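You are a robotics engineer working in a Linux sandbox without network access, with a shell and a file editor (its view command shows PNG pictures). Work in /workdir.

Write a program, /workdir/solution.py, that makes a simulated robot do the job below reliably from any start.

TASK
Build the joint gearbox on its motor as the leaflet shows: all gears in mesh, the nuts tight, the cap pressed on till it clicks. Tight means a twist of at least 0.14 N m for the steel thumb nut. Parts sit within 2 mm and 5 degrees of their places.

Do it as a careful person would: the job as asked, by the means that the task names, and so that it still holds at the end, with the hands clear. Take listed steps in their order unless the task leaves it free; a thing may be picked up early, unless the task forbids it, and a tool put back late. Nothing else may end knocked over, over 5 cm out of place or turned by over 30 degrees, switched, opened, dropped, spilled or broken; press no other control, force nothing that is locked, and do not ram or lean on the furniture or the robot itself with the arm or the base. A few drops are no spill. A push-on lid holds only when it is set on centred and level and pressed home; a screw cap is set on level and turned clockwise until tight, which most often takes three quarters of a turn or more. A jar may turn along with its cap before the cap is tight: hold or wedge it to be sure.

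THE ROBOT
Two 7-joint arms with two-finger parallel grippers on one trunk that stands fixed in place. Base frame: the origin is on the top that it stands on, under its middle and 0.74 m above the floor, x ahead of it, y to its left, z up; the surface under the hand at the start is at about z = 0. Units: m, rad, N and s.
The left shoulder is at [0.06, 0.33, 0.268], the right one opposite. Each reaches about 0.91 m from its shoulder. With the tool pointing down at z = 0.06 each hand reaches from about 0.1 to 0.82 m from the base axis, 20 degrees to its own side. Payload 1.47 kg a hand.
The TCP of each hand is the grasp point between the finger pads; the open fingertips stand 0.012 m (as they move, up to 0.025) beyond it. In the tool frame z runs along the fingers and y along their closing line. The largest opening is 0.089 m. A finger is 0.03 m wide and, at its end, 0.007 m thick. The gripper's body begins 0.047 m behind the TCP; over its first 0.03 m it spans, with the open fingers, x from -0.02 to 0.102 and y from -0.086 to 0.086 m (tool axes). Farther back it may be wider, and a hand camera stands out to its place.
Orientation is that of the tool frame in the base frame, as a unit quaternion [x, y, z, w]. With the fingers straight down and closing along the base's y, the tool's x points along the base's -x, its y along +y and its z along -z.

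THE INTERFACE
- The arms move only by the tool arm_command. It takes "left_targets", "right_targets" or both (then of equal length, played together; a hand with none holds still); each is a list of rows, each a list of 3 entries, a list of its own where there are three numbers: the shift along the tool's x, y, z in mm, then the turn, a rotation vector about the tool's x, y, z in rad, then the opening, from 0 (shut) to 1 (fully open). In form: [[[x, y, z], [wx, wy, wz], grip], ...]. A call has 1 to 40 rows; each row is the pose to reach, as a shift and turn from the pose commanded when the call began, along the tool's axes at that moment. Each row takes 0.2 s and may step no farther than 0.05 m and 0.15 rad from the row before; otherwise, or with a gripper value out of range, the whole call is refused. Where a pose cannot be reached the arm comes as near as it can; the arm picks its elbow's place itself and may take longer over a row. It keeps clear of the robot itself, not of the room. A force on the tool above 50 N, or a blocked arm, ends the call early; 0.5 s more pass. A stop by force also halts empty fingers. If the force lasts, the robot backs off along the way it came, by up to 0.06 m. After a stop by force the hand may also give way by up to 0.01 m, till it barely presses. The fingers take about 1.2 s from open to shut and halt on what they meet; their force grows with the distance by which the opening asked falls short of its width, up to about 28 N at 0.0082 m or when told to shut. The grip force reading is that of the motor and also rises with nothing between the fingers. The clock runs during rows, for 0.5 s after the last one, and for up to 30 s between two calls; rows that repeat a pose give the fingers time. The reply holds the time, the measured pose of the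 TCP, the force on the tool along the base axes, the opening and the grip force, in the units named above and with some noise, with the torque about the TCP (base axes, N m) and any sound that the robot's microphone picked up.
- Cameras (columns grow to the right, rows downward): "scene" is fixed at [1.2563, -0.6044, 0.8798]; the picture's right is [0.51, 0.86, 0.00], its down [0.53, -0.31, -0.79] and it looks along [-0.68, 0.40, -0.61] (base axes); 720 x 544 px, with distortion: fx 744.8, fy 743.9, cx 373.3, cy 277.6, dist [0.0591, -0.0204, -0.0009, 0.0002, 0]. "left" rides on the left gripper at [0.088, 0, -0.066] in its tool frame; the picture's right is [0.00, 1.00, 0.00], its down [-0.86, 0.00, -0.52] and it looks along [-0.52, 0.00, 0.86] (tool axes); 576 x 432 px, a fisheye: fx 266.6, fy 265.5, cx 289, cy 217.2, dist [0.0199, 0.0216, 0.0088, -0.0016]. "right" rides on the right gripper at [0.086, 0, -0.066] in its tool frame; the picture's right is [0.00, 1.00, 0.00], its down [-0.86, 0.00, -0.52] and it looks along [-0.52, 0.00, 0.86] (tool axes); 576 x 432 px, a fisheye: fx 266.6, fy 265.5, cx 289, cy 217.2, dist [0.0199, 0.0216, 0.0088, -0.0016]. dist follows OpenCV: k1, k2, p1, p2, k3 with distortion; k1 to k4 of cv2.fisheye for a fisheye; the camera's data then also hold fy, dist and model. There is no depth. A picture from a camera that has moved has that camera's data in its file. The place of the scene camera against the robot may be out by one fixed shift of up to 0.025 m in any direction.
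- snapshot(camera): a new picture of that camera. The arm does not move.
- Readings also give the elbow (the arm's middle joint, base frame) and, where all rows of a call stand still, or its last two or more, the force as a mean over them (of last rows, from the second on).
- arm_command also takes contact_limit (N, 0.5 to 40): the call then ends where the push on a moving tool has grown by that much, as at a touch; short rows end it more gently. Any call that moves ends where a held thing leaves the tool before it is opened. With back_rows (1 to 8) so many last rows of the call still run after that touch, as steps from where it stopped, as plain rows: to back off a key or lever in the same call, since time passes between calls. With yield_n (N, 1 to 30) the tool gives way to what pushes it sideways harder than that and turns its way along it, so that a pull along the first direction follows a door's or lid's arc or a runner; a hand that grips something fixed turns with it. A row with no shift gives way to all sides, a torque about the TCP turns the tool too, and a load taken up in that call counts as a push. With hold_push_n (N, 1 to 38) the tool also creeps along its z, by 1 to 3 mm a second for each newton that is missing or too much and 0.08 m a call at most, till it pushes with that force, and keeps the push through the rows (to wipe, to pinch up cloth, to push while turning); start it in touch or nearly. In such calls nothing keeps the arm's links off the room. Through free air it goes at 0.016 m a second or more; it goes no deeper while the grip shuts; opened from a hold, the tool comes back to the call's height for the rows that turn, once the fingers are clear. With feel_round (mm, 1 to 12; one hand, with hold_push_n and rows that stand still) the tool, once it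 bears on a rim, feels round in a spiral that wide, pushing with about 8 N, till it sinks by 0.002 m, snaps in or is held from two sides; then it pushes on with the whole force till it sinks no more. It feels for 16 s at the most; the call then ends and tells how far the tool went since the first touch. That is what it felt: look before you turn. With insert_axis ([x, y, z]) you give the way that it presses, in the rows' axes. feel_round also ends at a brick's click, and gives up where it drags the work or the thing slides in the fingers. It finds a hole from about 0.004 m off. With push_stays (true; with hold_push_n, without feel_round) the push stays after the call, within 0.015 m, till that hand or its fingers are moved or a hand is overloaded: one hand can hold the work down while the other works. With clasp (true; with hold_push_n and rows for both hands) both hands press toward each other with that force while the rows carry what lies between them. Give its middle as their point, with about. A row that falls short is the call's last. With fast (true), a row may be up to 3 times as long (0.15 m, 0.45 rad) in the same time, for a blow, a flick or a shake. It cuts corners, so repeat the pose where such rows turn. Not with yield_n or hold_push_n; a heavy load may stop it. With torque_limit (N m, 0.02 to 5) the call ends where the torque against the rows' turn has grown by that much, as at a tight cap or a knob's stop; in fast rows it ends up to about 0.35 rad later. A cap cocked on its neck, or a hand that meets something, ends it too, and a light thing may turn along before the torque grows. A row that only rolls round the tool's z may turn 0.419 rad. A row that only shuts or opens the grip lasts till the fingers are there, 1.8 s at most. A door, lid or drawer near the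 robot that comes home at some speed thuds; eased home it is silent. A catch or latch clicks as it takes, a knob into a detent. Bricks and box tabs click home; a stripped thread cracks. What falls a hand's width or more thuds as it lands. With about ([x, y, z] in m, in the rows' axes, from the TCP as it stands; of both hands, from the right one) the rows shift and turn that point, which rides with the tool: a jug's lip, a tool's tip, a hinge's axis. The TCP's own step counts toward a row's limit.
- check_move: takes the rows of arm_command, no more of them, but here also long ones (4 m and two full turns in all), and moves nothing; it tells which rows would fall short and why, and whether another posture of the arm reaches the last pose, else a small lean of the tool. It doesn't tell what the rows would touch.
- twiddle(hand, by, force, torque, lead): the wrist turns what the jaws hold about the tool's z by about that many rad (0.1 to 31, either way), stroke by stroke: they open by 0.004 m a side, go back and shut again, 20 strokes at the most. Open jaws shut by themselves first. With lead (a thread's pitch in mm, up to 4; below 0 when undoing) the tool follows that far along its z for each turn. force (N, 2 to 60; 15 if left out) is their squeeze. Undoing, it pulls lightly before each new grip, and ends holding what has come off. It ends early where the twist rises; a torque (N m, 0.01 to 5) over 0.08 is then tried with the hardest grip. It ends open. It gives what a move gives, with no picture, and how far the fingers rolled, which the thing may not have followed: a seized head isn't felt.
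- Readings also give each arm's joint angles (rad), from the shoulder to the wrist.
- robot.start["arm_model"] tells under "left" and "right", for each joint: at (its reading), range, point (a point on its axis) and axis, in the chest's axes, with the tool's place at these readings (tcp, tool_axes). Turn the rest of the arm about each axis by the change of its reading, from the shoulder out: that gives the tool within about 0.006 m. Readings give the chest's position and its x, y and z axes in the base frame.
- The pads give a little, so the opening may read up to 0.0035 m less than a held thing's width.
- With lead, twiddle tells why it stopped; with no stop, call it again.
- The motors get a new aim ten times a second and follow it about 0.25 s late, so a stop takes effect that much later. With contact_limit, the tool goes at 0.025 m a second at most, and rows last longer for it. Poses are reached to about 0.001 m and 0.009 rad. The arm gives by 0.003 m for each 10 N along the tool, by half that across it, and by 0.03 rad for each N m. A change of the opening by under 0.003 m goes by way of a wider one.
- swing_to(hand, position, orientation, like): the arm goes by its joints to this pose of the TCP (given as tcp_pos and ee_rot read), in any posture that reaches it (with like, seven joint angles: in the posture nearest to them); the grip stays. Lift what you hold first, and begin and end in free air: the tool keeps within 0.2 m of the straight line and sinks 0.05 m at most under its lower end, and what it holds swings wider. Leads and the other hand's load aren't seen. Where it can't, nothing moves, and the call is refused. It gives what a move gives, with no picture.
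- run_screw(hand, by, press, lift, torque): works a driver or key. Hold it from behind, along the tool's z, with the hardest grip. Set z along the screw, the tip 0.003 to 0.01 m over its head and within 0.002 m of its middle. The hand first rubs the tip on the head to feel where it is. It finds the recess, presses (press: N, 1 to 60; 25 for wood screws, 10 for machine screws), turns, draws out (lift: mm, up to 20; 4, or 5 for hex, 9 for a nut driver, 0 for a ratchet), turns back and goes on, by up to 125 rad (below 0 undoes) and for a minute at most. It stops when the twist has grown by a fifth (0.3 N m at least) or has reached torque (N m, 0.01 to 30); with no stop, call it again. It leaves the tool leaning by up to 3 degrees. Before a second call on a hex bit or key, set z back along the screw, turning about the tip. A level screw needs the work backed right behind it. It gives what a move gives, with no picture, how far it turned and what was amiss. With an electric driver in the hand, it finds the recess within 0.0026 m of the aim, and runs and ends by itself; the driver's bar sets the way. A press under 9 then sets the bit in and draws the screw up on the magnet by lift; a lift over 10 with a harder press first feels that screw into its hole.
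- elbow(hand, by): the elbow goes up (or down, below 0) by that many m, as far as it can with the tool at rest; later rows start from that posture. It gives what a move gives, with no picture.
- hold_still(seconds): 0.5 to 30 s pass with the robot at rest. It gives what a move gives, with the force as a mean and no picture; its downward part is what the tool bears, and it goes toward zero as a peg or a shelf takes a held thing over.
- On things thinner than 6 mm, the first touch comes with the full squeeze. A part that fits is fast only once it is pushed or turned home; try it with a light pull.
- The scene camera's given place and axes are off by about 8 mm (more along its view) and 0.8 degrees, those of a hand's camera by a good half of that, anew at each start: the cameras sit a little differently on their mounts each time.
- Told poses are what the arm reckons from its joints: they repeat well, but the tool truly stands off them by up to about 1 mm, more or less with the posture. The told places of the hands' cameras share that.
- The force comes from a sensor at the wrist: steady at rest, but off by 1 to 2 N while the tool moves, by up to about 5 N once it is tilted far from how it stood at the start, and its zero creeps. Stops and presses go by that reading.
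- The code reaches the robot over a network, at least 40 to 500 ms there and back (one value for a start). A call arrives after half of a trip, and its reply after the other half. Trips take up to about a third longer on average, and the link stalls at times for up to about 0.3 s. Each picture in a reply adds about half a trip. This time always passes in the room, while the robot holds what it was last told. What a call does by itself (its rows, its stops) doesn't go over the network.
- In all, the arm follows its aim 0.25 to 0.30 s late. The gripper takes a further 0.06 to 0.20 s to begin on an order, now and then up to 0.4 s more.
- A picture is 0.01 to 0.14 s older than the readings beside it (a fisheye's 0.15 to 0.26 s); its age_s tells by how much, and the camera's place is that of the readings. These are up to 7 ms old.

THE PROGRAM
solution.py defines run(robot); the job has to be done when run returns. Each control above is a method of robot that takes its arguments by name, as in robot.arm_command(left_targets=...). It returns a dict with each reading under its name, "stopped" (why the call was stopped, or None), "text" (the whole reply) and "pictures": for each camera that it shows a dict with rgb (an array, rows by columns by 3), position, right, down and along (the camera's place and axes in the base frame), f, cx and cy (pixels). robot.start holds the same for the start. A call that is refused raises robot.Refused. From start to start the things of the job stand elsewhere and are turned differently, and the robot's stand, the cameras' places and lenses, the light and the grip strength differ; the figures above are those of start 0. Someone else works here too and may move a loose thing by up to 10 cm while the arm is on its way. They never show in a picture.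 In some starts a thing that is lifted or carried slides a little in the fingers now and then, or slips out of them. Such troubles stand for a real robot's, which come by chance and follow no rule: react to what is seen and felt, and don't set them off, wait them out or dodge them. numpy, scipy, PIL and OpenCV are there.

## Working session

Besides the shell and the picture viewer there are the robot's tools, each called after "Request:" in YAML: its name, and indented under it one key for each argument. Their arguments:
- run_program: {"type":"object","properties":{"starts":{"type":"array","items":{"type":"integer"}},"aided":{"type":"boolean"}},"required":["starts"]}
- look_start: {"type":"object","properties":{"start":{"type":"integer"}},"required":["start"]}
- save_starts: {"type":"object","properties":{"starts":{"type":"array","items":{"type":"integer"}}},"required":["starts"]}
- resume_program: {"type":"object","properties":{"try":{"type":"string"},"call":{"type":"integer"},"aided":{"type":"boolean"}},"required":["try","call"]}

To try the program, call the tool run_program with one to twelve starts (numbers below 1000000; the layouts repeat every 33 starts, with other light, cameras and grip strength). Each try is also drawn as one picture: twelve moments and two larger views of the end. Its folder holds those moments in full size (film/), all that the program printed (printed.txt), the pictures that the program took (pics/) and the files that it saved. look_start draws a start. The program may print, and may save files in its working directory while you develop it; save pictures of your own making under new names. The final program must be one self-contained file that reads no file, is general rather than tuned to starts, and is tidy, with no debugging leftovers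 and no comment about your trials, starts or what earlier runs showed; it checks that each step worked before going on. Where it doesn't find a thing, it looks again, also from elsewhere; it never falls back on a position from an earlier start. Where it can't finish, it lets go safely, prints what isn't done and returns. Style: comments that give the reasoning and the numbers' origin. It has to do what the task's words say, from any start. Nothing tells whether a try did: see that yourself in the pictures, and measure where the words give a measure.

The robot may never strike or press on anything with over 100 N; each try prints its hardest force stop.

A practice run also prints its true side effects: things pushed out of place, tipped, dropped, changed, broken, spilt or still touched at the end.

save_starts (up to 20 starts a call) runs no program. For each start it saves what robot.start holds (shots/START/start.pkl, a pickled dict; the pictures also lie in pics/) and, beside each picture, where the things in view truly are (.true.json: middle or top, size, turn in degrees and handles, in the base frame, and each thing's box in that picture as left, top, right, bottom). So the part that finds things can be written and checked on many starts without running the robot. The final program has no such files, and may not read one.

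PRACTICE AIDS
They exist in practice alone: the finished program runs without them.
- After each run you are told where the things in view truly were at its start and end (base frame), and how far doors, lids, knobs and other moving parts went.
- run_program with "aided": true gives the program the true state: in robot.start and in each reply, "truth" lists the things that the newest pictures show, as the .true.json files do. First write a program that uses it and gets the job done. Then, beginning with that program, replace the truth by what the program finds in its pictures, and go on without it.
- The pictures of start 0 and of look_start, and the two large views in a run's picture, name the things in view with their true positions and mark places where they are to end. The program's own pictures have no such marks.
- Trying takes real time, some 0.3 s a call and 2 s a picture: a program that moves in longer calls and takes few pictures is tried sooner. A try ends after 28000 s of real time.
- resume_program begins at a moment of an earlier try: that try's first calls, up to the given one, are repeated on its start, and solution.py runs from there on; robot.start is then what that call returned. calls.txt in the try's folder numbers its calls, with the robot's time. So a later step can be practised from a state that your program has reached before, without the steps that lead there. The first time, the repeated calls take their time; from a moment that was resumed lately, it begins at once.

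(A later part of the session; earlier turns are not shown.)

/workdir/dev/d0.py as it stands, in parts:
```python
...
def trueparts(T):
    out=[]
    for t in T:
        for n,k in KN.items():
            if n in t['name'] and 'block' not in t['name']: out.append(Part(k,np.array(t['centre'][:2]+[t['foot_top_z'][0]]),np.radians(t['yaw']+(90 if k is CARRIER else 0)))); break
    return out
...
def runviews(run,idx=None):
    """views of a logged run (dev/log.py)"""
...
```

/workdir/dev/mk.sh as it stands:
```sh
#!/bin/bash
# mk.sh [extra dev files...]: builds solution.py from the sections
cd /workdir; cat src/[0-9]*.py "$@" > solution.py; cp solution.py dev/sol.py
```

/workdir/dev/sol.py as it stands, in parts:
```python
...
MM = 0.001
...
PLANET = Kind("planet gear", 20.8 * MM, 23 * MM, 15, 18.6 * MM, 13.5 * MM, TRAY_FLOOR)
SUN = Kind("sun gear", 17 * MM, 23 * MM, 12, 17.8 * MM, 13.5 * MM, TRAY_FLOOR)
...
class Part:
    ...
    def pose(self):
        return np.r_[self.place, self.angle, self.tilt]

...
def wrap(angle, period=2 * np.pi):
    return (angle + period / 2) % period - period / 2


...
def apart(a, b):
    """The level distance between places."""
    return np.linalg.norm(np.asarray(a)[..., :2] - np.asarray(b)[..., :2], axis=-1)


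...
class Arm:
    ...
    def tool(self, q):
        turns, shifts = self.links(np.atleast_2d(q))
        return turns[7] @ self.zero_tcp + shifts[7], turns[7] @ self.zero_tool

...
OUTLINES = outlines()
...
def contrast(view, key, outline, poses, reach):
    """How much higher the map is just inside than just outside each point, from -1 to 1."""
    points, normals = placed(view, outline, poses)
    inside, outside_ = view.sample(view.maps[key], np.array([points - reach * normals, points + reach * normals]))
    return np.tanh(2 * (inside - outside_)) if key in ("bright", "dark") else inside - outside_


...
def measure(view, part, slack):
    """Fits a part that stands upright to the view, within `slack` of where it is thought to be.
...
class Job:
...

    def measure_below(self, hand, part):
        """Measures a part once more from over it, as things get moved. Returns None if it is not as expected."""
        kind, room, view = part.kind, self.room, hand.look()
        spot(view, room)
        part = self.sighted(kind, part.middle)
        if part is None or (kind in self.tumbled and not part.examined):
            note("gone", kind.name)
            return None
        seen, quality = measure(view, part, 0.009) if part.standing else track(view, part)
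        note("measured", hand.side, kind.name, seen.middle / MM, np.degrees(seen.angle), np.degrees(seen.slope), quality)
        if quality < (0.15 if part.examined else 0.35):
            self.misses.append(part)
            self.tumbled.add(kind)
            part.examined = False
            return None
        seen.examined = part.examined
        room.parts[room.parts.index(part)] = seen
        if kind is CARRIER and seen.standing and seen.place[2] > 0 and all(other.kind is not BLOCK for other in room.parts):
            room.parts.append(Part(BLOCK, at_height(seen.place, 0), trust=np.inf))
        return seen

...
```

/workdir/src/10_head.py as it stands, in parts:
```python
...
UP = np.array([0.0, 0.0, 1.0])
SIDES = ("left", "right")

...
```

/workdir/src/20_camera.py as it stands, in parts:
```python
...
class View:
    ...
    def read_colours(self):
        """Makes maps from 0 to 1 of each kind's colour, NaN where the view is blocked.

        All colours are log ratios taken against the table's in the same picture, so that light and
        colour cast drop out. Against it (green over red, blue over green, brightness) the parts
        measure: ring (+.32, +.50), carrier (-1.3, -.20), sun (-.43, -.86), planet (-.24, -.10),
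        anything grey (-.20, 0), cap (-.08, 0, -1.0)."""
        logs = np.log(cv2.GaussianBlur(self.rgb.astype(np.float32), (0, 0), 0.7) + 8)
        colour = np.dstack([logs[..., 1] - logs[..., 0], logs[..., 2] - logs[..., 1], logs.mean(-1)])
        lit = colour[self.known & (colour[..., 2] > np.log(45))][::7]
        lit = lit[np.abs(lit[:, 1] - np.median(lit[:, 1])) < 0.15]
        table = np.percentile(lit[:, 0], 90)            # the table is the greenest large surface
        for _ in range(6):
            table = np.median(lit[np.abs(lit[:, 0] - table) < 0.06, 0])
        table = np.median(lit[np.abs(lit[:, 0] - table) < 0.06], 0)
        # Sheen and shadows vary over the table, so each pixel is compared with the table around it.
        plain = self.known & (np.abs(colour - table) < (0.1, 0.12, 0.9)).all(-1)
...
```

```bash
cd /workdir; sed -n 330,650p src/60_job.py
```

```text
    def fetch(self, kind):
        """Picks up an upright part of that kind with upright fingers, and returns the hand. One that
        can't be taken so is first set down where it can."""
        for _ in range(10):
            part, grasp = self.approach(kind)
            hand, ready = grasp.reach.hand, part.standing and part is not self.stray and grasp.style == 0
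            self.close_on(part, grasp)
            self.room.parts.remove(part)
            self.lifted_at, self.stray = part.place, None
            self.lift(hand)
            if ready:
                return hand
            self.put_down(hand)
        raise Trouble(f"the {kind.name} could not be stood upright within reach")

    def put_down(self, hand):
        """Sets the held part on a free spot within easy reach, as near to upright as the hand can lean."""
        held, kind, room = hand.held, hand.held.kind, self.room
        grid = np.array(list(itertools.product(np.arange(-0.3, 0.31, 0.03), repeat=2)))
        spots = room.motor.middle + np.c_[grid, np.zeros(len(grid))] @ turn(UP * room.motor.square).T
        free = np.minimum(room.distance(spots + UP * 0.01), room.part_distance(spots)) - kind.radius
        worth = np.minimum(free, 0.09) * 10 - np.abs(apart(spots, hand.arm.shoulder) - 0.45) - apart(spots, hand.place) / 2
        spots = np.repeat(spots[np.argsort(-worth)[:12]], 8, 0)
        axis = held.axes[:, 2]
        lean = np.clip(wrap(np.arctan2(-axis[0], -axis[2]) - np.mean(LEAN_LIMITS)) + np.mean(LEAN_LIMITS), *LEAN_LIMITS)
        axes = pointing_down(np.arange(len(spots)) * np.pi / 4, lean)
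        middles = axes @ (held.place + axis * kind.height / 2)
        places = spots - middles
        places[:, 2] = max(kind.underside((axes[0] @ axis)[2]) - middles[0, 2],
                           np.abs(axes[0, 2]) @ [FINGER_HALF_WIDTH, 0, tip_length(hand.width)])
        reach = hand.reach(places, axes, LIFT, extra=np.arange(len(spots)) // 8 * 0.1)
        if reach is None:
            raise Trouble(f"there is no free spot for the {kind.name}")
        hand.travel(reach.posture)
        high = hand.lower(reach.place - UP * 0.002, reach.axes, 0.025, limit=4)
        part = hand.holding()
        note("put down", kind.name, part.middle / MM, "lean", lean, "slope", np.degrees(part.slope), "low", part.lowest / MM, "high", high / MM)
        room.parts.append(Part(kind, at_height(part.middle, 0), part.angle, trust=2 + 10 * kind.radius))
        self.let_go(hand, HOVER, play=0.006)

    @staticmethod
    def let_go(hand, rise, play=0.0025):
        """Opens just enough to be free, as room is short on the motor, and rises."""
        hand.held = None
        hand.grip(hand.width + 2 * play)
        hand.go(hand.aim[0] + UP * rise, step=0.012)

    # ---- Building ----

    def finger_room(self, motor, places, axes, opening):
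        """For each tool pose on the motor, the least distance from the fingers to what stands there.
        Surfaces that they are meant to come close over are taken 2 mm lower."""
        soles = np.array([(x, side * (opening / 2 + out), tip_length(opening) - back)
                          for x in np.linspace(-1, 1, 7) * FINGER_HALF_WIDTH for side in (-1, 1)
                          for out, back in ((0, 0), (FINGER_THICKNESS, 0), (0.013, 0.012), (0.023, 0.031))])
        points = places[:, None] + soles @ axes.transpose(0, 2, 1)
        drums = [(None, SHAFT_RADIUS, SHAFT_TOP), (None, RIM_OUTER, TRAY_FLOOR - 0.002)]
        drums += [(stud, *size) for stud in range(3) for size in ((PIN_RADIUS, SHOULDER), (THREAD_RADIUS, STUD_TOP))]
        for kind, stud in self.built:
            drums += [(stud, radius, kind.home + top - 0.002 * (top == TEETH)) for radius, _, top in DRUMS.get(kind, ())]
            drums += [(arm, 0.01, NUT.home - 0.002) for arm in (None, 0, 1, 2) if kind is CARRIER]
        z, radial = points[..., 2], apart(points, motor.middle)
        square = np.abs((points - motor.middle) @ turn(UP * motor.square))[..., :2].max(-1)
        gaps = [outside(apart(points, motor.seat(stud, 0)) - radius, z - top) for stud, radius, top in drums]
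        gaps.append(outside(square - PLATE_HALF, z - PLATE_TOP + 0.002))
        if self.built:
            gaps.append(outside(np.maximum(RING_BORE - radial, radial - RIM_OUTER), z - RING.home - RING.height))
        return np.min(gaps, (0, 2))

    def reach_in(self, hand, places, axes, rise, opening):
        """The best of several tool poses on the motor, or None; 3 mm round the fingers is room enough."""
        room = self.finger_room(hand.motor, places, axes, opening)
        extra = np.where(room < -0.0015, np.inf, 600 * np.maximum(0.003 - room, 0))
        reach = hand.reach(places, axes, rise, self.room.motor, extra, opening)
        if reach: note("fit room", room[reach.index] / MM)
        return reach

    def home_angles(self, kind, motor, stud):
        """The angles at which a part may go in. Teeth that meet have rolled equal arcs, so the
        ring's turn from a gap facing the stud sets the turn of that planet and of the sun."""
        spoke = motor.stud + (stud or 0) * THIRD
        rolled = wrap(self.ring_angle - spoke, RING.period) * RING.repeats
        first = spoke + {PLANET: rolled / PLANET.repeats, SUN: -rolled / SUN.repeats}.get(kind, 0)
        count = kind.repeats if kind in (PLANET, SUN, CARRIER) else 24
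        return first + np.arange(count) * 2 * np.pi / count

    def plan_fit(self, hand):
        """The best way to bring the held part home, and the stud that it goes on."""
        held, kind = hand.held, hand.held.kind
        studs = [stud for stud in range(3) if (kind, stud) not in self.built] if COUNTS[kind] > 1 else [None]
        options = [(stud, angle) for stud in studs for angle in self.home_angles(kind, hand.motor, stud)]
        axes = turn(np.outer([angle for _, angle in options], UP)) @ held.axes.T
        places = np.array([hand.motor.seat(stud, kind.home) for stud, _ in options]) - axes @ held.place
        reach = self.reach_in(hand, places, axes, OVER_MOTOR - kind.home, kind.width + 0.005)
        if reach is None:
            raise Trouble(f"there is no room for the {hand.side} hand on the motor")
        return reach, options[reach.index][0]

    def bring_near(self, hand, reach):
        """Stays low as far as the motor's side, if there is such a way."""
        part, middle = hand.holding(), self.room.motor.middle
        side = middle + unit(at_height(part.place - middle, 0)) * (RIM_OUTER + part.kind.radius + 0.035)
        place = side + UP * LIFT - reach.axes @ hand.held.place
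        (posture,), (good,) = hand.arm.solve(place[None], reach.axes[None], reach.posture[None])
        if good and apart(part.place, middle) > apart(side, middle) and hand.slack(posture).min() > 0:
            with suppress(NoWay):
                hand.travel(posture)

    def carry(self, hand):
        """Takes the held part over its place, and allows for how it has shifted on the way."""
        reach, _ = self.plan_fit(hand)
        self.bring_near(hand, reach)
        for _ in range(3):
            hand.travel(reach.posture)
            view = hand.look()
            self.check_motor(hand, view)
            if self.check_hold(hand, view).slope > 0.12:
                raise Trouble(f"the {hand.held.kind.name} hangs askew in the fingers")
            reach, stud = self.plan_fit(hand)
            if apart(reach.place, hand.place) < 0.02 and np.linalg.norm(rotvec(hand.axes.T @ reach.axes)) < 0.35:
                return reach, stud
        raise Trouble(f"the {hand.held.kind.name} keeps shifting in the fingers")

    def lay_in(self, hand, reach):
        """Lowers the ring into the tray. The rim is only 4.1 mm high, and the ring may have slid as far
        in the fingers, so it is the camera that tells whether it is down."""
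        hand.lower(reach.place - UP * 0.0005, reach.axes, RIM_TOP - RING.home + 0.012, limit=8)
        for _ in range(3):
            ring = self.check_hold(hand, hand.look())
            note("high", (ring.place[2] - RING.home) / MM, np.degrees(ring.tilt), (hand.place - reach.place) / MM)
            if is_seated(ring):
                break
            if ring.slope > 0.02:    # one side is in the tray; that way lies the room for the other
                hand.move(hand.aim[0] + unit(at_height(ring.axes[:, 2], 0)) * 0.0015, step=0.001, contact_limit=8)
            else:
                hand.move(rest=1, hold_push_n=3, feel_round=4)
            hand.move(hand.aim[0] - UP * max(hand.holding().place[2] - RING.home + 0.001, 0), step=0.002, contact_limit=8)
        return True

    @staticmethod
    def slide_on(hand, reach):
        """Lowers a planet, the sun or the carrier over its posts. Where it bears on a post, the hand feels
        round for the bore; where teeth bear on teeth, it turns the gear to and fro. That is 10 mm or more
        above the seat, so a stop below is the seat itself, met early by a part that has slid in the fingers."""
        kind = hand.held.kind
        hand.lower(reach.place - UP * 0.0005, reach.axes, SHAFT_TOP - kind.home + 0.012, limit=8)
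        for attempt in range(6):
            high = hand.place[2] - reach.place[2]
            note("high", high / MM, (hand.place - reach.place) / MM)
            if high < (0.008 if attempt or kind is CARRIER else 0.002):
                return True
            if high < RING.height + 0.003 and kind is not CARRIER:
                hand.wiggle(kind.period / 2)
            else:
                hand.move(rest=1, hold_push_n=3, feel_round=4)
            hand.move(at_height(hand.aim[0], reach.place[2] - 0.0005), step=0.002, contact_limit=8)
        raise Trouble(f"the {kind.name} stays {high / MM:.0f} mm above its seat")

    def screw_on(self, hand, reach):
        """Sets a nut on its stud, turns it down and tells whether it came tight. Its thread, of pitch
        1 mm, begins 5.5 mm above its seat; the stud's top is 11 mm above it."""
        hand.lower(reach.place + UP * 0.005, reach.axes, 0.016, limit=3)
        hand.move(rest=3, hold_push_n=4)
        for _ in range(3):
            nut = self.check_hold(hand, hand.look())
            note("nut high", (nut.place[2] - NUT.home) / MM, (hand.place - reach.place) / MM)
            if nut.place[2] < NUT.home + 0.008:
                break
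            hand.move(rest=1, hold_push_n=4, feel_round=3)
        else:
            raise Trouble("the nut did not find its stud")
        hand.held = None
        hand.grip(hand.width + 0.005)
        axis, rolled = hand.place, 0
        while rolled < 70:      # twice the thread's 5.5 turns
            # The tool follows the lead only roughly, so the fingertips are set by the head's lower edge anew.
            foot = NUT.home + max(0.0055 - rolled / (2 * np.pi) * MM, 0)
            hand.move(at_height(hand.aim[0], foot + 0.005 + tip_length(NUT.width)), step=0.005)
            reply = hand.twiddle(by=11, lead=1.0, torque=NUT_TORQUE)
            rolled += max(reply.get("fingers rolled", 0), 5)
            note("twiddle", (hand.place - axis)[:2] / MM, (hand.place[2] - tip_length(NUT.width) - foot) / MM, (reply["stopped"] or "")[:60], reply.get("fingers rolled"), rolled)
            if "torque asked" in (reply["stopped"] or ""):
                return True
        return False

    def press_on(self, hand, reach):
        """Pushes the cap onto the shaft and tells whether it clicked. That takes about 17 N, in its last
        millimetre; if it slides in the fingers before that, the shut fingertips press on its top."""
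        hand.sounds = ""
        high = hand.lower(reach.place, reach.axes, SHAFT_TOP - CAP.home + 0.012, limit=5)
        note("cap high", high / MM)
        for _ in range(2):
            if high > 0.006:        # on the shaft's top, 12 mm above its seat
                hand.move(rest=1, hold_push_n=3, feel_round=4)
            hand.move(at_height(hand.aim[0], reach.place[2] - 0.008), step=0.001, contact_limit=24)
            high = hand.place[2] - reach.place[2]
            note("cap", (hand.place - reach.place) / MM, hand.sounds)
            if "snap" in hand.sounds:
                return True
            hand.move(hand.aim[0] + UP * 0.003)
        if high > 0.006:
            raise Trouble("the cap did not find the shaft")
        self.let_go(hand, 0.035)
        hand.grip(0.0)
        top = hand.motor.seat(None, CAP.home + CAP.height + tip_length(0))
        hand.lower(top - UP * 0.008, hand.aim[1], 0.02, limit=35)
        return "snap" in hand.sounds

    def check_seat(self, hand, kind, stud):
        """Looks from three sides at a part that has been let go. Returns it and the views."""
        motor = hand.motor
        views = [hand.look()] + self.circle_round([hand], motor.seat(None, 0.16), yaw_of(hand.axes) + THIRD * np.array([1, 2]))
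        seat = motor.seat(stud, kind.home)
        part, quality = inspect(views, kind, seat)
        note("inspect", len(views), kind.name, (part.place - seat) / MM, np.degrees(part.angle), np.degrees(part.tilt), quality)
        if kind in (RING, PLANET):      # the ring lies loose, and a planet may have turned it
            ring = part if kind is RING else inspect(views, RING, motor.seat(None, RING.home))[0]
            note("ring", np.degrees(ring.angle))
            self.ring_angle = ring.angle
        return part, views

    def take_back(self, hand, part):
        """Takes hold of a part on the motor and lifts it off; a nut is undone."""
        places, axes, width = top_grasps(part, 0.0)
        reach = self.reach_in(hand, places, axes, HOVER, width + 0.006)
        if reach is None:
            raise Trouble(f"the {part.kind.name} stands high, and there is no room to take it back")
        hand.travel(reach.posture)
        hand.grip(width + 0.006)
        self.close_on(part, Grasp(reach, 0, width, width + 0.006))
        if part.kind is NUT:
            held, hand.held = hand.held, None
            for _ in range(4):
                reply = hand.twiddle(by=-11, lead=-1.0)
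                note("undo", reply["stopped"], hand.width / MM)
                if reply["stopped"]:
                    break
            hand.grip(0.0)
            hand.held = held
        self.lifted_at = part.place
        self.lift(hand)

    def install(self, kind):
        hand = self.fetch(kind)
        fit = {RING: self.lay_in, NUT: self.screw_on, CAP: self.press_on}.get(kind, self.slide_on)
        for _ in range(4):
            reach, stud = self.carry(hand)
            felt = fit(hand, reach)
            self.let_go(hand, 0.16 - hand.place[2])
            # A black cap among the nuts shows too poorly; its click says more.
            if felt and kind is CAP:
                return self.built.append((kind, stud))
            part, views = self.check_seat(hand, kind, stud)
            if felt and is_seated(part):
                self.gallery = views
                return self.built.append((kind, stud))
            note("TAKE BACK", felt)
            self.take_back(hand, part)
        raise Trouble(f"the {kind.name} does not go home")

    def recover(self, trouble):
        """Gets the hands empty and clear of things, and looks for what has been dropped."""
        if isinstance(trouble, Slip):
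            self.tumbled.add(trouble.part.kind)
            self.room.parts = [part for part in self.room.parts if part is not self.stray]
            self.stray = Part(trouble.part.kind, self.room.motor.seat(None, TRAY_FLOOR), trust=10.0)
            self.room.parts.append(self.stray)
        for hand in self.hands:
            if not hand.held and hand.jaws == 0:
                hand.grip(hand.width + 0.008)
            if hand.place[2] < 0.15 and hand.move(at_height(hand.place, 0.16), step=0.005, contact_limit=12):
                self.let_go(hand, 0.16 - hand.place[2])     # what it holds is caught
            if hand.held:
                self.put_down(hand)
        if isinstance(trouble, Slip):
            middle = at_height(self.lifted_at + trouble.part.place, 0.5) / 2
            for view in self.circle_round(self.hands, middle, bearing(self.room.motor.middle - middle) + np.array([0, 2, -2])):
                spot(view, self.room)

    def persist(self, step, tries, trouble=None):
        """Does a step, and after a mishap tidies up and does it again."""
        for _ in range(tries):
            try:
                if trouble:
                    self.recover(trouble)
                return step()
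            except Lost:
                raise
            except Trouble as new:
                print(f"Trying again: {new}")
                note("TROUBLE", new)
                trouble = new
        raise trouble

    def stand_clear(self):
        """Leaves both hands empty, open and well above the work."""
        for hand in self.hands:
            if hand.place[2] < 0.24:
                hand.move(at_height(hand.place, 0.25))
            hand.grip(FULL_OPENING)


def run(robot):
    job = Job(robot)
    steps = [kind for kind, count in COUNTS.items() for _ in range(count)]
    try:
        job.persist(job.get_ready, 3)
        for kind in steps:
            job.persist(lambda: job.install(kind), 12)
        print("The gearbox is built.")
    except Trouble as trouble:
        print(f"Stopped, as {trouble}. Not fitted: {', '.join(kind.name for kind in steps[len(job.built):])}.")
    try:
        job.persist(job.stand_clear, 3, Trouble())
    except Trouble as trouble:
        print(f"The hands are not clear, as {trouble}.")
```

```bash
cd /workdir; cat dev/d0.py dev/log.py dev/cases.py dev/r2.py dev/x1.py dev/fake.py dev/q8.py dev/q12.py; ls runs | tail -40
```

```text
import sys,pickle,json,time; sys.path.insert(0,'/workdir/dev')
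from sol import *
import sol
np.set_printoptions(precision=3,suppress=True,linewidth=190)
def start(s): return pickle.load(open(f'/workdir/shots/{s}/start.pkl','rb'))
def truth(s):
    out={}
    for c in ('scene','left','right'):
        for t in json.load(open(f'/workdir/shots/{s}/pics/000_{c}.true.json'))['things']: out[(t['name'],tuple(t['centre']))]=t
    return list(out.values())
def named(T,n): return [t for t in T if n in t['name']]
def save(name,rgb): cv2.imwrite(f'/workdir/pics/{name}.png',np.ascontiguousarray(rgb[...,::-1]))
def grid(ims,cols):
    ims=[np.dstack([i]*3) if i.ndim==2 else i for i in ims]
    h=max(i.shape[0] for i in ims);w=max(i.shape[1] for i in ims)
    W=np.zeros((h*((len(ims)+cols-1)//cols),w*cols,3),np.uint8)
    for k,i in enumerate(ims): W[k//cols*h:k//cols*h+i.shape[0],k%cols*w:k%cols*w+i.shape[1]]=i
    return W
def u8(a): return np.clip(a,0,255).astype(np.uint8)
class Fake:
    class Refused(Exception): pass
    def __init__(s,d): s.start=d
def rig(d):
    room=Room(); r=Fake(d); H=[Hand(r,s,room) for s in SIDES]; H[0].other,H[1].other=H[1],H[0]; return room,H
def startviews(d,H): return [H[0].view(d['pictures']['scene'],False)]+[h.view(d['pictures'][h.side]) for h in H]
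def overlay(v,pieces=(),pose=None,sc=1,box=None,gain=1.2,mask=True):
    im=v.rgb.astype(np.float32)*gain
    if mask: im[~v.known]=im[~v.known]*.6+[60,0,60]
    if box is None: box=(0,0,im.shape[1],im.shape[0])
    im=u8(cv2.resize(im[box[1]:box[3],box[0]:box[2]],None,fx=sc,fy=sc,interpolation=cv2.INTER_CUBIC))
    for item in pieces:
        o=item[1]; p=item[2] if len(item)>2 else pose
        for u in (v.pixels(placed(v,o,np.array([p],float))[0][0])-box[:2]+.5)*sc-.5: cv2.circle(im,(int(round(u[0])),int(round(u[1]))),1,(0,255,0) if sc>1.5 else (255,255,0),-1)
    return im

def logviews(run,s=0,idx=None,mount=None):
    """views of an old experiment log, with a rig of that start"""
    d=start(s); room,H=rig(d); out=[]
    for i,(tag,c,o,last) in enumerate(pickle.load(open(f'/workdir/runs/{run}/log.pkl','rb'))):
        if idx is not None and i not in idx: continue
        for h in H: h.read(last)
        h=H[1] if c=='right' else H[0]
        if mount is not None and c=='right': h.mount=mount(h) if callable(mount) else mount
        v=h.view(o['pictures'][c],c!='scene'); v.tag=tag; v.truth=o.get('truth'); v.toolpose=(h.place,h.axes,h.width); out.append(v)
    return room,H,out
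KN={'ring':RING,'planet':PLANET,'sun':SUN,'carrier':CARRIER,'nut':NUT,'cap':CAP}
def trueparts(T):
    out=[]
    for t in T:
        for n,k in KN.items():
            if n in t['name'] and 'block' not in t['name']: out.append(Part(k,np.array(t['centre'][:2]+[t['foot_top_z'][0]]),np.radians(t['yaw']+(90 if k is CARRIER else 0)))); break
    return out
def trueroom(room,T):
    m=named(T,'motor')[0]; l=named(T,'leaflet')[0]; mc=np.array(m['centre'])*[1,1,0]
    tb=heading(np.radians(l['yaw']+90)); tf=np.array(l['centre'])*[1,1,0]-tb*.0965
    room.motor=Motor(mc,np.radians(m['yaw']),np.radians(m['yaw']+90)); room.leaflet=(tf,tb); tw=heading(room.motor.stud); room.wall=(tw,mc@tw+.45); room.parts=trueparts(T)

def runviews(run,idx=None):
    """views of a logged run (dev/log.py)"""
    D=pickle.load(open(f'/workdir/runs/{run}/log.pkl','rb')); s=int(run.split('start')[1])
    d=dict(D['start']); d['pictures']=D.get('startpics') or start(s%33 if s>36 else s)['pictures']
    room,H=rig(d); out=[]
    for i,e in enumerate(D['log']):
        if idx is not None and i not in idx: continue
        for h in H: h.read(e['last']); h.jaws=0
        c=e['cam']; h=H[1] if c=='right' else H[0]
        if e['mount'] is not None: h.mount=e['mount']
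        p=dict(e['pic']); p['rgb']=cv2.imdecode(p['rgb'],1)
        v=h.view(p,c!='scene'); v.i=i; v.truth=e['truth']; v.tool=(h.place,h.axes,h.width); v.who=e['who']; v.cam=c
        v.held=e['held'] and Hold([k for k in COUNTS if k.name==e['held'][0]][0],*e['held'][1:3]); out.append(v)
    return room,H,out


# ---- development only ----
import pickle, time, traceback
LOG = []; STATE = {"t": 0, "job": None, "last": {}}
np.set_printoptions(precision=1, suppress=True, linewidth=200)
def note(*a):
    if a[0] == "TROUBLE":
        j = STATE["job"]; r = j.room
        STATE.setdefault("troubles", []).append(dict(t=STATE["t"], pic=len(LOG), last=STATE["last"], motor=r.motor and vars(r.motor), leaflet=r.leaflet, wall=r.wall, doubt=r.doubt,
            parts=[(p.kind.name, p.pose, p.trust) for p in r.parts], trace=traceback.format_exc()))
    with open("notes.txt", "a") as f: print("t%.0f" % STATE["t"], *[("%.2f" % x if isinstance(x, (float, np.floating)) else x) for x in a], file=f)
class Spy:
    def __init__(s, robot): s.r = robot; s.start = robot.start; s.Refused = robot.Refused
    def __getattr__(s, name):
        def f(**k):
            o = getattr(s.r, name)(**k)
            if "t" in o: STATE["t"] = o["t"]; STATE["last"] = {a: b for a, b in o.items() if a not in ("pictures", "truth")}
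            if (o.get("stopped") and "changed by as much" not in o["stopped"]) or o.get("heard") or any("reach," in a for a in o): note("   <", name, (o.get("stopped") or "")[:80], o.get("heard", ""), [b[:100] for a, b in o.items() if "reach," in a] or "")
            if name == "snapshot":
                p = dict(o["pictures"][k["camera"]]); p["rgb"] = cv2.imencode(".png", p["rgb"])[1]
                job = STATE["job"]; h = [h for h in job.hands if h.side == k["camera"]]; h = h[0] if h else None
                held = h and h.held and (h.held.kind.name, h.held.place.copy(), h.held.axes.copy())
                LOG.append(dict(cam=k["camera"], pic=p, last=STATE["last"], truth=o.get("truth"), mount=h and h.mount.copy(), held=held,
                                who=[fr.name for fr in traceback.extract_stack()[-5:-1]]))
                for t in o.get("truth") or []:
                    if "leaflet" not in t["name"] and t["tilt"] > 3 and (t["name"], t["tilt"]) not in STATE.setdefault("tilts", set()):
                        STATE["tilts"].add((t["name"], t["tilt"])); note("   TILTED", len(LOG) - 1, t["name"], t["centre"], t["tilt"])
            return o
        return f
_run, _init = run, Job.__init__
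def _init2(self, robot): _init(self, robot); STATE["job"] = self
Job.__init__ = _init2
def run(robot):
    t0 = time.time()
    try: _run(Spy(robot))
    finally:
        pickle.dump(dict(start={k: v for k, v in robot.start.items() if k != "pictures"}, startpics=robot.start["pictures"], log=LOG, troubles=STATE.get('troubles')), open("log.pkl", "wb"))
        note("END built", len(STATE["job"].built), "real %.0f s" % (time.time() - t0), "pics", len(LOG))
from d0 import *
import re,glob
def cases(pat='024_*'):
    out=[]
    for f in sorted(glob.glob(f'/workdir/runs/{pat}/notes.txt')):
        run=f.split('/')[-2]; D=pickle.load(open(f[:-9]+'log.pkl','rb'))['log']
        for l in open(f):
            m=re.search(r'DROPPED (.*) \[(.*)\] (\d+) (\d+)',l)
            if m:
                kind=[k for k in COUNTS if k.name==m[1]][0]; i=int(m[4]); I=[i-1]
                while i<len(D) and 'four' in D[i]['who']: I.append(i); i+=1
                room,H,V=runviews(run,I); trueroom(room,truth(int(run.split('start')[1])%33)); c=np.array(eval(m[2]))
                t=min([t for t in V[-1].truth if kind.name in t['name']],key=lambda t:apart(t['centre'],c))
                out.append(dict(run=run,kind=kind,c=np.array(t['centre']),tilt=t['tilt'],yaw=t['yaw'],far=V[0],views=V[1:],room=room))
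    return out
def crop(v,c,size,px=150,gain=1.2):
    p=v.pixels(c).astype(int); r=int(size/np.linalg.norm(v.place-c)*266); p=np.clip(p,r,[576-r,432-r])
    box=(p[0]-r,p[1]-r,p[0]+r,p[1]+r); return box,px/2/r
if __name__=='__main__':
    C=cases(); pickle.dump(C,open('/tmp/cases.pkl','wb')); ims=[]
    for c in C:
        if c['tilt']==0 and c['kind'] is not CAP: continue
        row=[]
        for v in c['views']:
            box,sc=crop(v,c['c'],c['kind'].radius*1.9,200); im=overlay(v,sc=sc,box=box,gain=1.2,mask=False)
            im=u8(255*(im/255.)**.6); row.append(cv2.resize(im,(200,200)))
        ims+=row+[np.zeros((200,200,3),np.uint8)]*(4-len(row)); print(c['run'],c['kind'].name,c['tilt'],len(row))
    save('drop',grid(ims,8))
from cases import *
BANDS=[((-3.6,3.6),np.radians(b)) for b in ((0,25),(25,70),(70,110),(110,155),(155,180))]
if __name__=='__main__':
    C=pickle.load(open('/tmp/cases.pkl','rb')); ims=[]; rng=np.random.default_rng(int(sys.argv[1]))
    for c in C:
        kind=[k for k in COUNTS if k==c['kind']][0]
        res=[]
        for V in (c['views'],c['views'][:2],c['views'][-1:]):
            t0=time.time(); p,q=fit_drums(V,Part(kind,at_height(c['c']+rng.uniform(-.005,.005,3),0)),.009,(-.0005,.016 if len(V)>1 else .0005),BANDS); a=p.axes[:,2]
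            res.append('%s tilt %3.0f az %4.0f q %.2f %.1fs'%(np.round((p.middle-c['c'])/MM,1),np.degrees(np.arccos(a[2])),np.degrees(bearing(a)),q,time.time()-t0)+(' BAD' if abs(np.degrees(np.arccos(a[2]))-c['tilt'])>12 else ''))
        print(c['run'][4:],kind.name[:6],len(c['views']),'true',c['tilt'],'|',' | '.join(res),flush=True)

# ---- experiment: topple the small parts and photograph them ----
def four(job, place):
    for yaw in np.arange(4) * np.pi / 2 + 0.3:
        job.look_from(job.hands, at_height(place - 0.02 * heading(yaw), 0.075), yaw)
def far(job, place):
    job.look_from(job.hands, at_height(place, 0.25), bearing(job.room.motor.middle - place))
def _run(robot):
    global LEANS
    job = Job(robot); job.persist(job.get_ready, 3); room = job.room
    rng = np.random.default_rng(int(abs(robot.start["left_tcp_pos"][0]) * 1e4))
    done = []
    for kind in (PLANET, SUN, NUT, CAP, PLANET, NUT, PLANET, NUT):
        try:
            LEANS = (0.6, 0.0, -0.35, -0.7)
            room.parts = [p for p in room.parts if not any(apart(p.place, d) < 0.03 for d in done)] + [Part(BLOCK, d, trust=np.inf) for d in done]
            part, grasp = job.approach(kind); hand = grasp.reach.hand
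            hand.go(grasp.reach.place + UP * 0.055, grasp.reach.axes); hand.lower(grasp.reach.place, grasp.reach.axes, 0.03, 6); hand.grip(0.0)
            if hand.width < 0.01: continue
            hand.hold(part); room.parts.remove(part); hand.go(grasp.reach.place + UP * 0.06)
            grid = np.array(list(itertools.product(np.arange(-0.3, 0.31, 0.03), repeat=2)))
            spots = room.motor.middle + np.c_[grid, np.zeros(len(grid))]
            free = np.minimum(room.distance(spots + UP * 0.01), room.part_distance(spots)) - 0.02
            worth = np.minimum(free, 0.09) * 10 - np.abs(apart(spots, hand.arm.shoulder) - 0.42)
            spots = spots[np.argsort(-worth)[:6]]
            axes = np.tile(pointing_down(np.arange(8) * np.pi / 4, -1.05), (6, 1, 1))
            reach = hand.reach(np.repeat(spots, 8, 0) + UP * rng.uniform(0.03, 0.06) - axes @ hand.held.place, axes, 0.05, extra=rng.uniform(0, 1, 48))
            hand.travel(reach.posture); hand.go(reach.place, reach.axes); where = at_height(hand.holding().place, 0)
            hand.held = None; hand.grip(FULL_OPENING); hand.go(hand.aim[0] + UP * 0.08)
            far(job, where)
            T = [t for t in LOG[-1]["truth"] if kind.name.split()[-2 if kind in (PLANET, SUN) else -1] in t["name"]]
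            t = min(T, key=lambda t: apart(t["centre"], where)); note("DROPPED", kind.name, t["centre"], t["tilt"], len(LOG))
            done.append(at_height(t["centre"], 0)); room.parts.append(Part(BLOCK, done[-1], trust=np.inf))
            four(job, done[-1])
        except Trouble as e:
            note("skip", e)
            for h in job.hands:
                h.held = None; h.grip(FULL_OPENING)
                if h.place[2] < .15: h.move(at_height(h.place, .16))
"""kinematic stand-in for the robot: tests the planning only"""
import sys; from d0 import *
import sol
LOG=[]
def note(*a): LOG.append(' '.join(str(np.round(x,1)) if isinstance(x,(np.ndarray,float)) else str(x) for x in a))
sol.note=note
class Sim:
    class Refused(Exception): pass
    def __init__(s,d):
        s.start=d; s.arm={h:Arm(h,d) for h in SIDES}; s.q={h:np.array(d[h+'_joint angles']) for h in SIDES}; s.w={h:.0888 for h in SIDES}; s.n={'swing':0,'rows':0,'look':0}; s.path=[]; s.sweep=0
    def reply(s,**k):
        o=dict(stopped=None,text='',**k)
        for h in SIDES:
            (p,),(R,)=s.arm[h].tool(s.q[h]); o.update({h+'_tcp_pos':p,h+'_ee_rot':Rotation.from_matrix(R).as_quat(),h+'_joint angles':s.q[h],h+'_grip_width':s.w[h]})
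        return o
    def swing_to(s,hand,position,orientation,like):
        s.path.append((hand,s.q[hand].copy(),np.array(like),dict(s.q))); s.sweep+=np.abs(np.array(like)-s.q[hand]).max(); s.q[hand]=np.array(like); s.n['swing']+=1; return s.reply()
    def arm_command(s,left_targets=None,right_targets=None,**k):
        h,rows=('left',left_targets) if left_targets else ('right',right_targets); (p,),(R,)=s.arm[h].tool(s.q[h]); d,w,g=rows[-1]
        P=p+R@np.array(d)*MM
        if k.get('contact_limit')==24: P=p
        q=s.q[h][None]
        for d_,w_,_ in rows[:-1]:
            if not k: q,ok=s.arm[h].solve((p+R@np.array(d_)*MM)[None],(R@turn(w_))[None],q)
        q,ok=s.arm[h].solve(P[None],(R@turn(w))[None],q)
        if not ok[0]: LOG.append(f'LINE not ok {h} {q.round(2)}')
        s.q[h]=q[0]; s.w[h]=g*FULL_OPENING if g>0 else s.width; s.n['rows']+=len(rows); return s.reply(heard='snap')
    def check_move(s,**k): return {'text':'ok'}
    def hold_still(s,seconds): return s.reply()
    def twiddle(s,**k): o=s.reply(); o['stopped']='torque asked'; return o
def trial(st):
    LOG.clear(); d=start(st); T=truth(st); r=Sim(d); tr=Room(); trueroom(tr,T)
    def look(h): r.n['look']+=1; return True
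    Hand.look=look
    sol.calibrate=lambda v,t,m:(t,Motor(tr.motor.middle,tr.motor.square),0.); sol.find_stud=lambda v,m:tr.motor.stud
    sol.spot=lambda v,room:None; sol.measure=lambda v,p,s:(replace(p),1.); sol.refit=lambda v,p,w,s:(p,1.); sol.locate=lambda v,p,x:(p,1.); sol.track_motor=lambda v,m:(m,1.); sol.identify=None; sol.inspect=lambda v,k,s:(Part(k,s,.03),1.)
    def size_up(j):
        j.room.motor,j.room.leaflet,j.room.wall,j.room.doubt,j.room.parts=tr.motor,tr.leaflet,tr.wall,.02,list(tr.parts)
        for p in tr.parts: p.trust=2.
    Job.size_up=size_up
    def set_room(j,v,m,doubt): j.room.motor=m; j.room.doubt=doubt
    Job.set_room=set_room
    if not hasattr(Job,'_inst'): Job._inst=Job.install
    def inst(j,k): r.kind=k; j._inst(k); r.job=j
    Job.install=inst
    if not hasattr(Job,'_close'): Job._close=Job.close_on
    def close(j,p,g): r.width=g.width; j._close(p,g)
    Job.close_on=close
    n={k:sum(p.kind is k for p in tr.parts) for k in COUNTS}; sol.COUNTS.update({k:(3 if k in(PLANET,NUT) else 1) for k in COUNTS})
    t0=time.time()
    try: sol.run(r)
    except Trouble as e: LOG.append(f'FATAL {e}')
    leans=[l.split()[1] for l in LOG if l.startswith('style') and l.split()[1]!='0']
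    rooms=[l.split()[-1] for l in LOG if l.startswith('fit room')]
    print(st,'seen',sum(n.values()),'built',len(r.job.built) if hasattr(r,'job') else 0,r.n,'sweep %.0f'%r.sweep,'%.0fs'%(time.time()-t0),''.join(l.split()[1][0] for l in LOG if l.startswith('measured')),leans,'rooms',rooms[1::2],*sorted(set(l for l in LOG if l.split()[0] in('TROUBLE','FATAL','LINE'))),flush=True)
    return r
if __name__=='__main__':
    for st in map(int,sys.argv[1:]): trial(st)
import pickle,sys,glob,numpy as np,re
for f in sorted(sum([glob.glob(f'/workdir/runs/{p}*/log.pkl') for p in sys.argv[1:]],[])):
    D=pickle.load(open(f,'rb')); L=D['log']; txt=open(f[:-7]+('notes.txt' if glob.glob(f[:-7]+'notes.txt') else 'printed.txt')).read().splitlines()
    ev=[(float(l.split()[0][1:]),l) for l in txt if re.search('TROUBLE.*(slipped)',l)]
    for t,l in ev:
        before=[e for e in L if e['last']['t']<t and e['who'][-3] in('close_on','approach') or e['last']['t']<t and e['who'][-2] in('close_on','approach')][-1]
        name=[n for n in('ring','planet','sun','carrier','nut','cap') if n in l.split('TROUBLE')[1].replace('during','')][0]
        tcp=np.array(before['last'][before['cam']+'_tcp_pos'])
        B=[x for x in before['truth'] if name in x['name']]; b=min(B,key=lambda x:np.linalg.norm(np.array(x['centre'])-tcp)) if B else None
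        known=[np.array(x['centre']) for e in L if e['last']['t']<t for x in e['truth'] if name in x['name']]
        new=None
        for e in L:
            if e['last']['t']>t and new is None:
                for x in e['truth']:
                    if name in x['name'] and min(np.linalg.norm(np.array(x['centre'])-k) for k in known)>.0015: new=x
        m=[x for e in L for x in e['truth'] if 'motor' in x['name']][0]['centre'][:2]
        print(f[14:25],'t%d'%t,'dt %.1f'%(t-before['last']['t']),l.split('TROUBLE')[1][:38],'from',b and b['centre'][:2],'to',new and (new['centre'],new['tilt']),'motor',m)
from d0 import *
import sys
run=sys.argv[1]
D=pickle.load(open(f'/workdir/runs/{run}/log.pkl','rb'))['log']
for i,e in enumerate(D):
    if i>=int(sys.argv[2]): print(i,e['cam'],'t%.0f'%e['last']['t'],e['who'][-3:],e['held'] and e['held'][0],[(t['centre'],t['tilt']) for t in e['truth'] or [] if sys.argv[3] in t['name']])
021_start1
021_start13
021_start2
021_start21
021_start24
021_start27
021_start29
021_start3
021_start4
021_start5
021_start7
021_start9
022_start1
022_start11
022_start2
022_start21
022_start24
022_start27
022_start29
022_start3
022_start4
022_start5
022_start7
022_start9
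023_start10
023_start12
023_start14
023_start15
023_start2
023_start21
023_start24
023_start29
023_start5
023_start6
023_start7
023_start8
024_start0
024_start1
024_start3
024_start9
```

```bash
cd /workdir; dev/mk.sh; cd dev; cat q13.py q14.py q15.py q16.py; cat > g1.py <<'EOF'
from d0 import *
import glob
# per-piece contrasts for gears in measure views (who has measure_below / approach)
for f in sorted(glob.glob('/workdir/runs/023_*/log.pkl')):
    run=f.split('/')[-2]; D=pickle.load(open(f,'rb'))['log']
    I=[i for i,e in enumerate(D) if e['who'][-2] in ('approach','measure_below')]
    room,H,V=runviews(run,I); out=[]
    for v in V:
        P=[p for p in trueparts(v.truth) if p.kind in (PLANET,SUN) and apart(p.place,v.tool[0])<.02 and p.place[2]<.003]
        if not P: continue
        p=P[0]; s,q=measure(v,replace(p,place=p.place+[.003,-.002,0]),.009)
        pcs=[np.nanmean(contrast(v,k,o,s.pose[None],.0012)) for k,o in OUTLINES[p.kind]]
        out.append('%s %.2f [%s] d%.1f a%.1f'%(p.kind.name[0],q,' '.join('%.2f'%x for x in pcs),apart(s.place,p.place)/MM,np.degrees(wrap(s.angle-p.angle,p.kind.period))))
    print(run[4:],' | '.join(out[:2]+out[-2:]),flush=True)
EOF
OMP_NUM_THREADS=1 python g1.py
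```

```text
from d0 import *
ims=[]
for run,key,idx in (('023_start24','nut',[49,50,51,64,66,67]),('023_start2','nut',[63,64,65,66,-1])):
    D=pickle.load(open(f'/workdir/runs/{run}/log.pkl','rb'))['log']
    if run=='023_start2':
        idx=[63,64,65]+[i for i,e in enumerate(D) if i>65 and np.linalg.norm(np.array(e['last'][e['cam']+'_tcp_pos'])-[.636,.124,0])<.16][:3]
    room,H,V=runviews(run,idx)
    for v in V:
        T=[t for t in v.truth if key in t['name'] and (t['tilt']>3)]
        if not T: print(run,v.i,'none'); ims.append(np.zeros((300,300,3),np.uint8)); continue
        print(run,v.i,T[0]['centre'],T[0]['tilt'],T[0]['yaw'],v.place)
        c=v.pixels(np.array(T[0]['centre'])).astype(int); r=int(.02/np.linalg.norm(v.place-T[0]['centre'])*266)
        c=np.clip(c,r,[576-r,432-r]); ims.append(overlay(v,sc=150/r,box=(c[0]-r,c[1]-r,c[0]+r,c[1]+r),mask=False))
print(T[0])
save('drop',grid(ims,6))
from d0 import *
run='023_start8'
D=pickle.load(open(f'/workdir/runs/{run}/log.pkl','rb'))['log']
I=[i for i,e in enumerate(D) if 277<e['last']['t']<290]
room,H,V=runviews(run,I); ims=[]
for v in V[:1]:
    p=[p for p in trueparts(v.truth) if p.kind is SUN][0]
    q,ql=measure(v,p,.009); print(ql,[np.nanmean(contrast(v,k,o,q.pose[None],.0012)) for k,o in OUTLINES[SUN]],[np.isfinite(contrast(v,k,o,q.pose[None],.0012)).mean() for k,o in OUTLINES[SUN]])
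    c=v.pixels(p.middle).astype(int); r=50; box=(c[0]-r,c[1]-r,c[0]+r,c[1]+r)
    ims+=[overlay(v),overlay(v,OUTLINES[SUN],q.pose,4,box),cv2.resize(u8(np.nan_to_num(v.maps[SUN],nan=.5)[box[1]:box[3],box[0]:box[2]]*255),None,fx=4,fy=4)]
save('sun',grid(ims,3))
from d0 import *
D=pickle.load(open('/workdir/runs/023_start2/log.pkl','rb'))
for t in D['troubles']:
    print(t['t'],[ (k,np.round(v,3)) for k,v in t['last'].items() if 'tcp' in k or 'joint' in k])
for e in D['log']:
    if 400<e['last']['t']<430: print(e['last']['t'],e['cam'],[ (k,np.round(v,3)) for k,v in e['last'].items() if 'tcp' in k or 'joint' in k])
from d0 import *
ims=[]
for s in (0,5):
    d=start(s); room,H=rig(d); trueroom(room,truth(s)); v=startviews(d,H)[0]; c=v.pixels(room.motor.middle+UP*.04).astype(int)
    ims.append(overlay(v,sc=4,box=(c[0]-75,c[1]-60,c[0]+75,c[1]+60),mask=False))
room,H,V=runviews('024_start3',range(6,60))
trueroom(room,truth(3)); V=[v for v in V if 'four' in v.who and np.abs(v.pixels(room.motor.middle+UP*.03)-[288,216]).max()<200]
V.sort(key=lambda v:apart(v.place,room.motor.middle))
for v in V[:2]:
    c=np.clip(v.pixels(room.motor.middle+UP*.03).astype(int),100,[476,332]); ims.append(overlay(v,[(0,circle(.045,.01,.01),np.r_[room.motor.middle,0,0,0]),(0,circle(RIM_OUTER,.047,.047),np.r_[room.motor.middle,0,0,0])],sc=2.4,box=(c[0]-100,c[1]-100,c[0]+100,c[1]+100),mask=False))
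save('motor',grid(ims,4))
start10 p 0.63 [0.36 0.75 0.96] d0.5 a0.0 | p 0.60 [0.33 0.71 0.96] d0.6 a0.2 | p 0.57 [0.36 0.60 0.96] d1.3 a0.7 | s 0.38 [0.51 -0.09 0.98] d0.2 a-0.9
start12 p 0.64 [0.39 0.76 0.98] d0.7 a0.3 | p 0.63 [0.38 0.72 0.98] d1.4 a0.2 | p 0.64 [0.42 0.72 0.97] d1.2 a-0.9 | s 0.66 [0.47 0.66 1.00] d0.8 a-0.6
start14 p 0.64 [0.47 0.68 0.96] d0.7 a-0.0 | p 0.68 [0.44 0.78 0.99] d0.6 a-0.2 | p 0.70 [0.51 0.76 0.97] d0.4 a-0.8 | s 0.44 [0.45 0.13 0.98] d0.4 a0.0
start15 p 0.69 [0.46 0.78 0.99] d0.7 a-0.4 | p 0.66 [0.46 0.72 0.97] d0.4 a-0.3 | p 0.69 [0.47 0.79 0.99] d0.1 a-0.4 | s 0.52 [0.55 0.22 0.99] d0.4 a0.3
start2 p 0.65 [0.45 0.70 0.97] d1.0 a0.2 | p 0.66 [0.44 0.75 0.95] d1.0 a-0.1 | p 0.63 [0.47 0.64 0.96] d0.6 a-0.1 | s 0.47 [0.50 0.16 0.98] d0.4 a0.5
start21 p 0.66 [0.41 0.76 0.98] d0.7 a-0.2 | p 0.64 [0.41 0.72 0.97] d0.8 a0.4 | p 0.66 [0.40 0.78 0.99] d0.4 a0.2 | s 0.42 [0.46 0.08 0.98] d0.8 a-0.2
start24 p 0.53 [0.32 0.54 0.95] d0.9 a0.2 | p 0.56 [0.29 0.66 0.95] d1.0 a0.3 | p 0.61 [0.36 0.71 0.96] d0.2 a-0.2 | s 0.48 [0.45 0.23 0.97] d0.6 a0.1
start29 p 0.64 [0.36 0.76 0.98] d0.9 a0.5 | p 0.64 [0.38 0.76 0.98] d0.9 a0.4 | p 0.64 [0.37 0.77 0.97] d0.6 a-0.1 | s 0.53 [0.43 0.38 0.98] d0.8 a0.2
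start5 p 0.66 [0.44 0.75 0.97] d0.3 a0.1 | p 0.67 [0.43 0.78 0.98] d0.4 a0.4 | p 0.63 [0.43 0.67 0.97] d0.4 a-0.1 | s 0.56 [0.52 0.36 1.00] d0.8 a0.2
start6 p 0.63 [0.41 0.70 0.96] d1.0 a0.0 | p 0.65 [0.38 0.76 0.99] d0.4 a0.3 | s 0.43 [0.50 0.06 0.95] d1.0 a-0.4 | s 0.42 [0.44 0.09 0.97] d1.2 a0.3
start7 p 0.61 [0.39 0.68 0.94] d0.2 a-0.4 | p 0.61 [0.44 0.63 0.94] d1.0 a0.1 | p 0.61 [0.39 0.69 0.95] d0.7 a-0.2 | s 0.50 [0.46 0.28 0.98] d0.3 a0.6
start8 p 0.67 [0.43 0.78 0.98] d0.3 a0.0 | p 0.62 [0.40 0.71 0.96] d0.0 a0.3 | s 0.20 [0.47 -0.40 0.81] d0.5 a-0.5 | s 0.22 [0.46 -0.36 0.82] d0.4 a1.9
```

```bash
cd /workdir; sed -i 's/logs\[..., 2\] - logs\[..., 1\], logs.mean(-1)\])/logs[..., 2] - logs[..., 1], logs @ LUMA])/; s/^SIDES = ("left", "right")/SIDES = ("left", "right")\nLUMA = np.float32([0.3, 0.59, 0.11])      # the mix of red, green and blue that is sharp in a picture/' src/20_camera.py src/10_head.py; dev/mk.sh; grep -n LUMA solution.py; cd dev; OMP_NUM_THREADS=1 python g1.py
```

```text
24:LUMA = np.float32([0.3, 0.59, 0.11])      # the mix of red, green and blue that is sharp in a picture
300:        colour = np.dstack([logs[..., 1] - logs[..., 0], logs[..., 2] - logs[..., 1], logs @ LUMA])
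start10 p 0.63 [0.36 0.75 0.96] d0.5 a0.0 | p 0.60 [0.33 0.71 0.96] d0.6 a0.2 | p 0.57 [0.36 0.61 0.96] d1.3 a0.7 | s 0.43 [0.51 0.04 0.98] d0.2 a-0.8
start12 p 0.64 [0.39 0.76 0.98] d0.7 a0.3 | p 0.63 [0.38 0.72 0.98] d1.4 a0.2 | p 0.64 [0.42 0.72 0.96] d1.2 a-0.9 | s 0.68 [0.47 0.72 0.99] d0.8 a-0.6
start14 p 0.65 [0.47 0.69 0.96] d0.7 a-0.0 | p 0.68 [0.44 0.78 0.99] d0.6 a-0.2 | p 0.70 [0.51 0.77 0.97] d0.4 a-0.8 | s 0.48 [0.45 0.23 0.98] d0.4 a-0.1
start15 p 0.69 [0.46 0.78 0.99] d0.7 a-0.4 | p 0.66 [0.46 0.72 0.97] d0.3 a-0.2 | p 0.69 [0.47 0.79 0.99] d0.1 a-0.4 | s 0.55 [0.55 0.30 0.99] d0.4 a0.2
start2 p 0.65 [0.45 0.70 0.96] d1.0 a0.2 | p 0.66 [0.44 0.75 0.94] d1.0 a-0.1 | p 0.63 [0.47 0.64 0.96] d0.6 a-0.1 | s 0.50 [0.50 0.23 0.99] d0.4 a0.5
start21 p 0.66 [0.41 0.76 0.98] d0.7 a-0.2 | p 0.64 [0.41 0.72 0.97] d0.8 a0.4 | p 0.66 [0.40 0.78 0.99] d0.4 a0.2 | s 0.46 [0.46 0.18 0.98] d0.8 a-0.2
start24 p 0.53 [0.32 0.54 0.95] d0.9 a0.2 | p 0.56 [0.29 0.66 0.95] d1.0 a0.3 | p 0.61 [0.36 0.71 0.96] d0.2 a-0.2 | s 0.50 [0.45 0.30 0.97] d0.6 a0.1
start29 p 0.63 [0.36 0.76 0.98] d0.9 a0.5 | p 0.64 [0.38 0.76 0.98] d0.9 a0.4 | p 0.64 [0.37 0.77 0.97] d0.6 a-0.1 | s 0.56 [0.43 0.45 0.98] d0.8 a0.2
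start5 p 0.66 [0.44 0.75 0.97] d0.3 a0.1 | p 0.67 [0.43 0.78 0.98] d0.4 a0.4 | p 0.63 [0.43 0.68 0.97] d0.4 a-0.1 | s 0.59 [0.52 0.44 1.00] d0.8 a0.3
start6 p 0.63 [0.41 0.70 0.96] d1.0 a0.0 | p 0.65 [0.38 0.76 0.99] d0.4 a0.3 | s 0.48 [0.49 0.21 0.95] d1.1 a-0.5 | s 0.46 [0.43 0.20 0.97] d1.2 a0.2
start7 p 0.61 [0.39 0.67 0.94] d0.2 a-0.4 | p 0.61 [0.44 0.63 0.94] d1.0 a0.1 | p 0.61 [0.39 0.69 0.95] d0.7 a-0.2 | s 0.53 [0.46 0.35 0.97] d0.3 a0.6
start8 p 0.67 [0.43 0.78 0.98] d0.3 a0.0 | p 0.62 [0.40 0.71 0.95] d0.0 a0.3 | s 0.26 [0.47 -0.25 0.82] d0.4 a-0.1 | s 0.27 [0.48 -0.24 0.83] d0.3 a0.5
```

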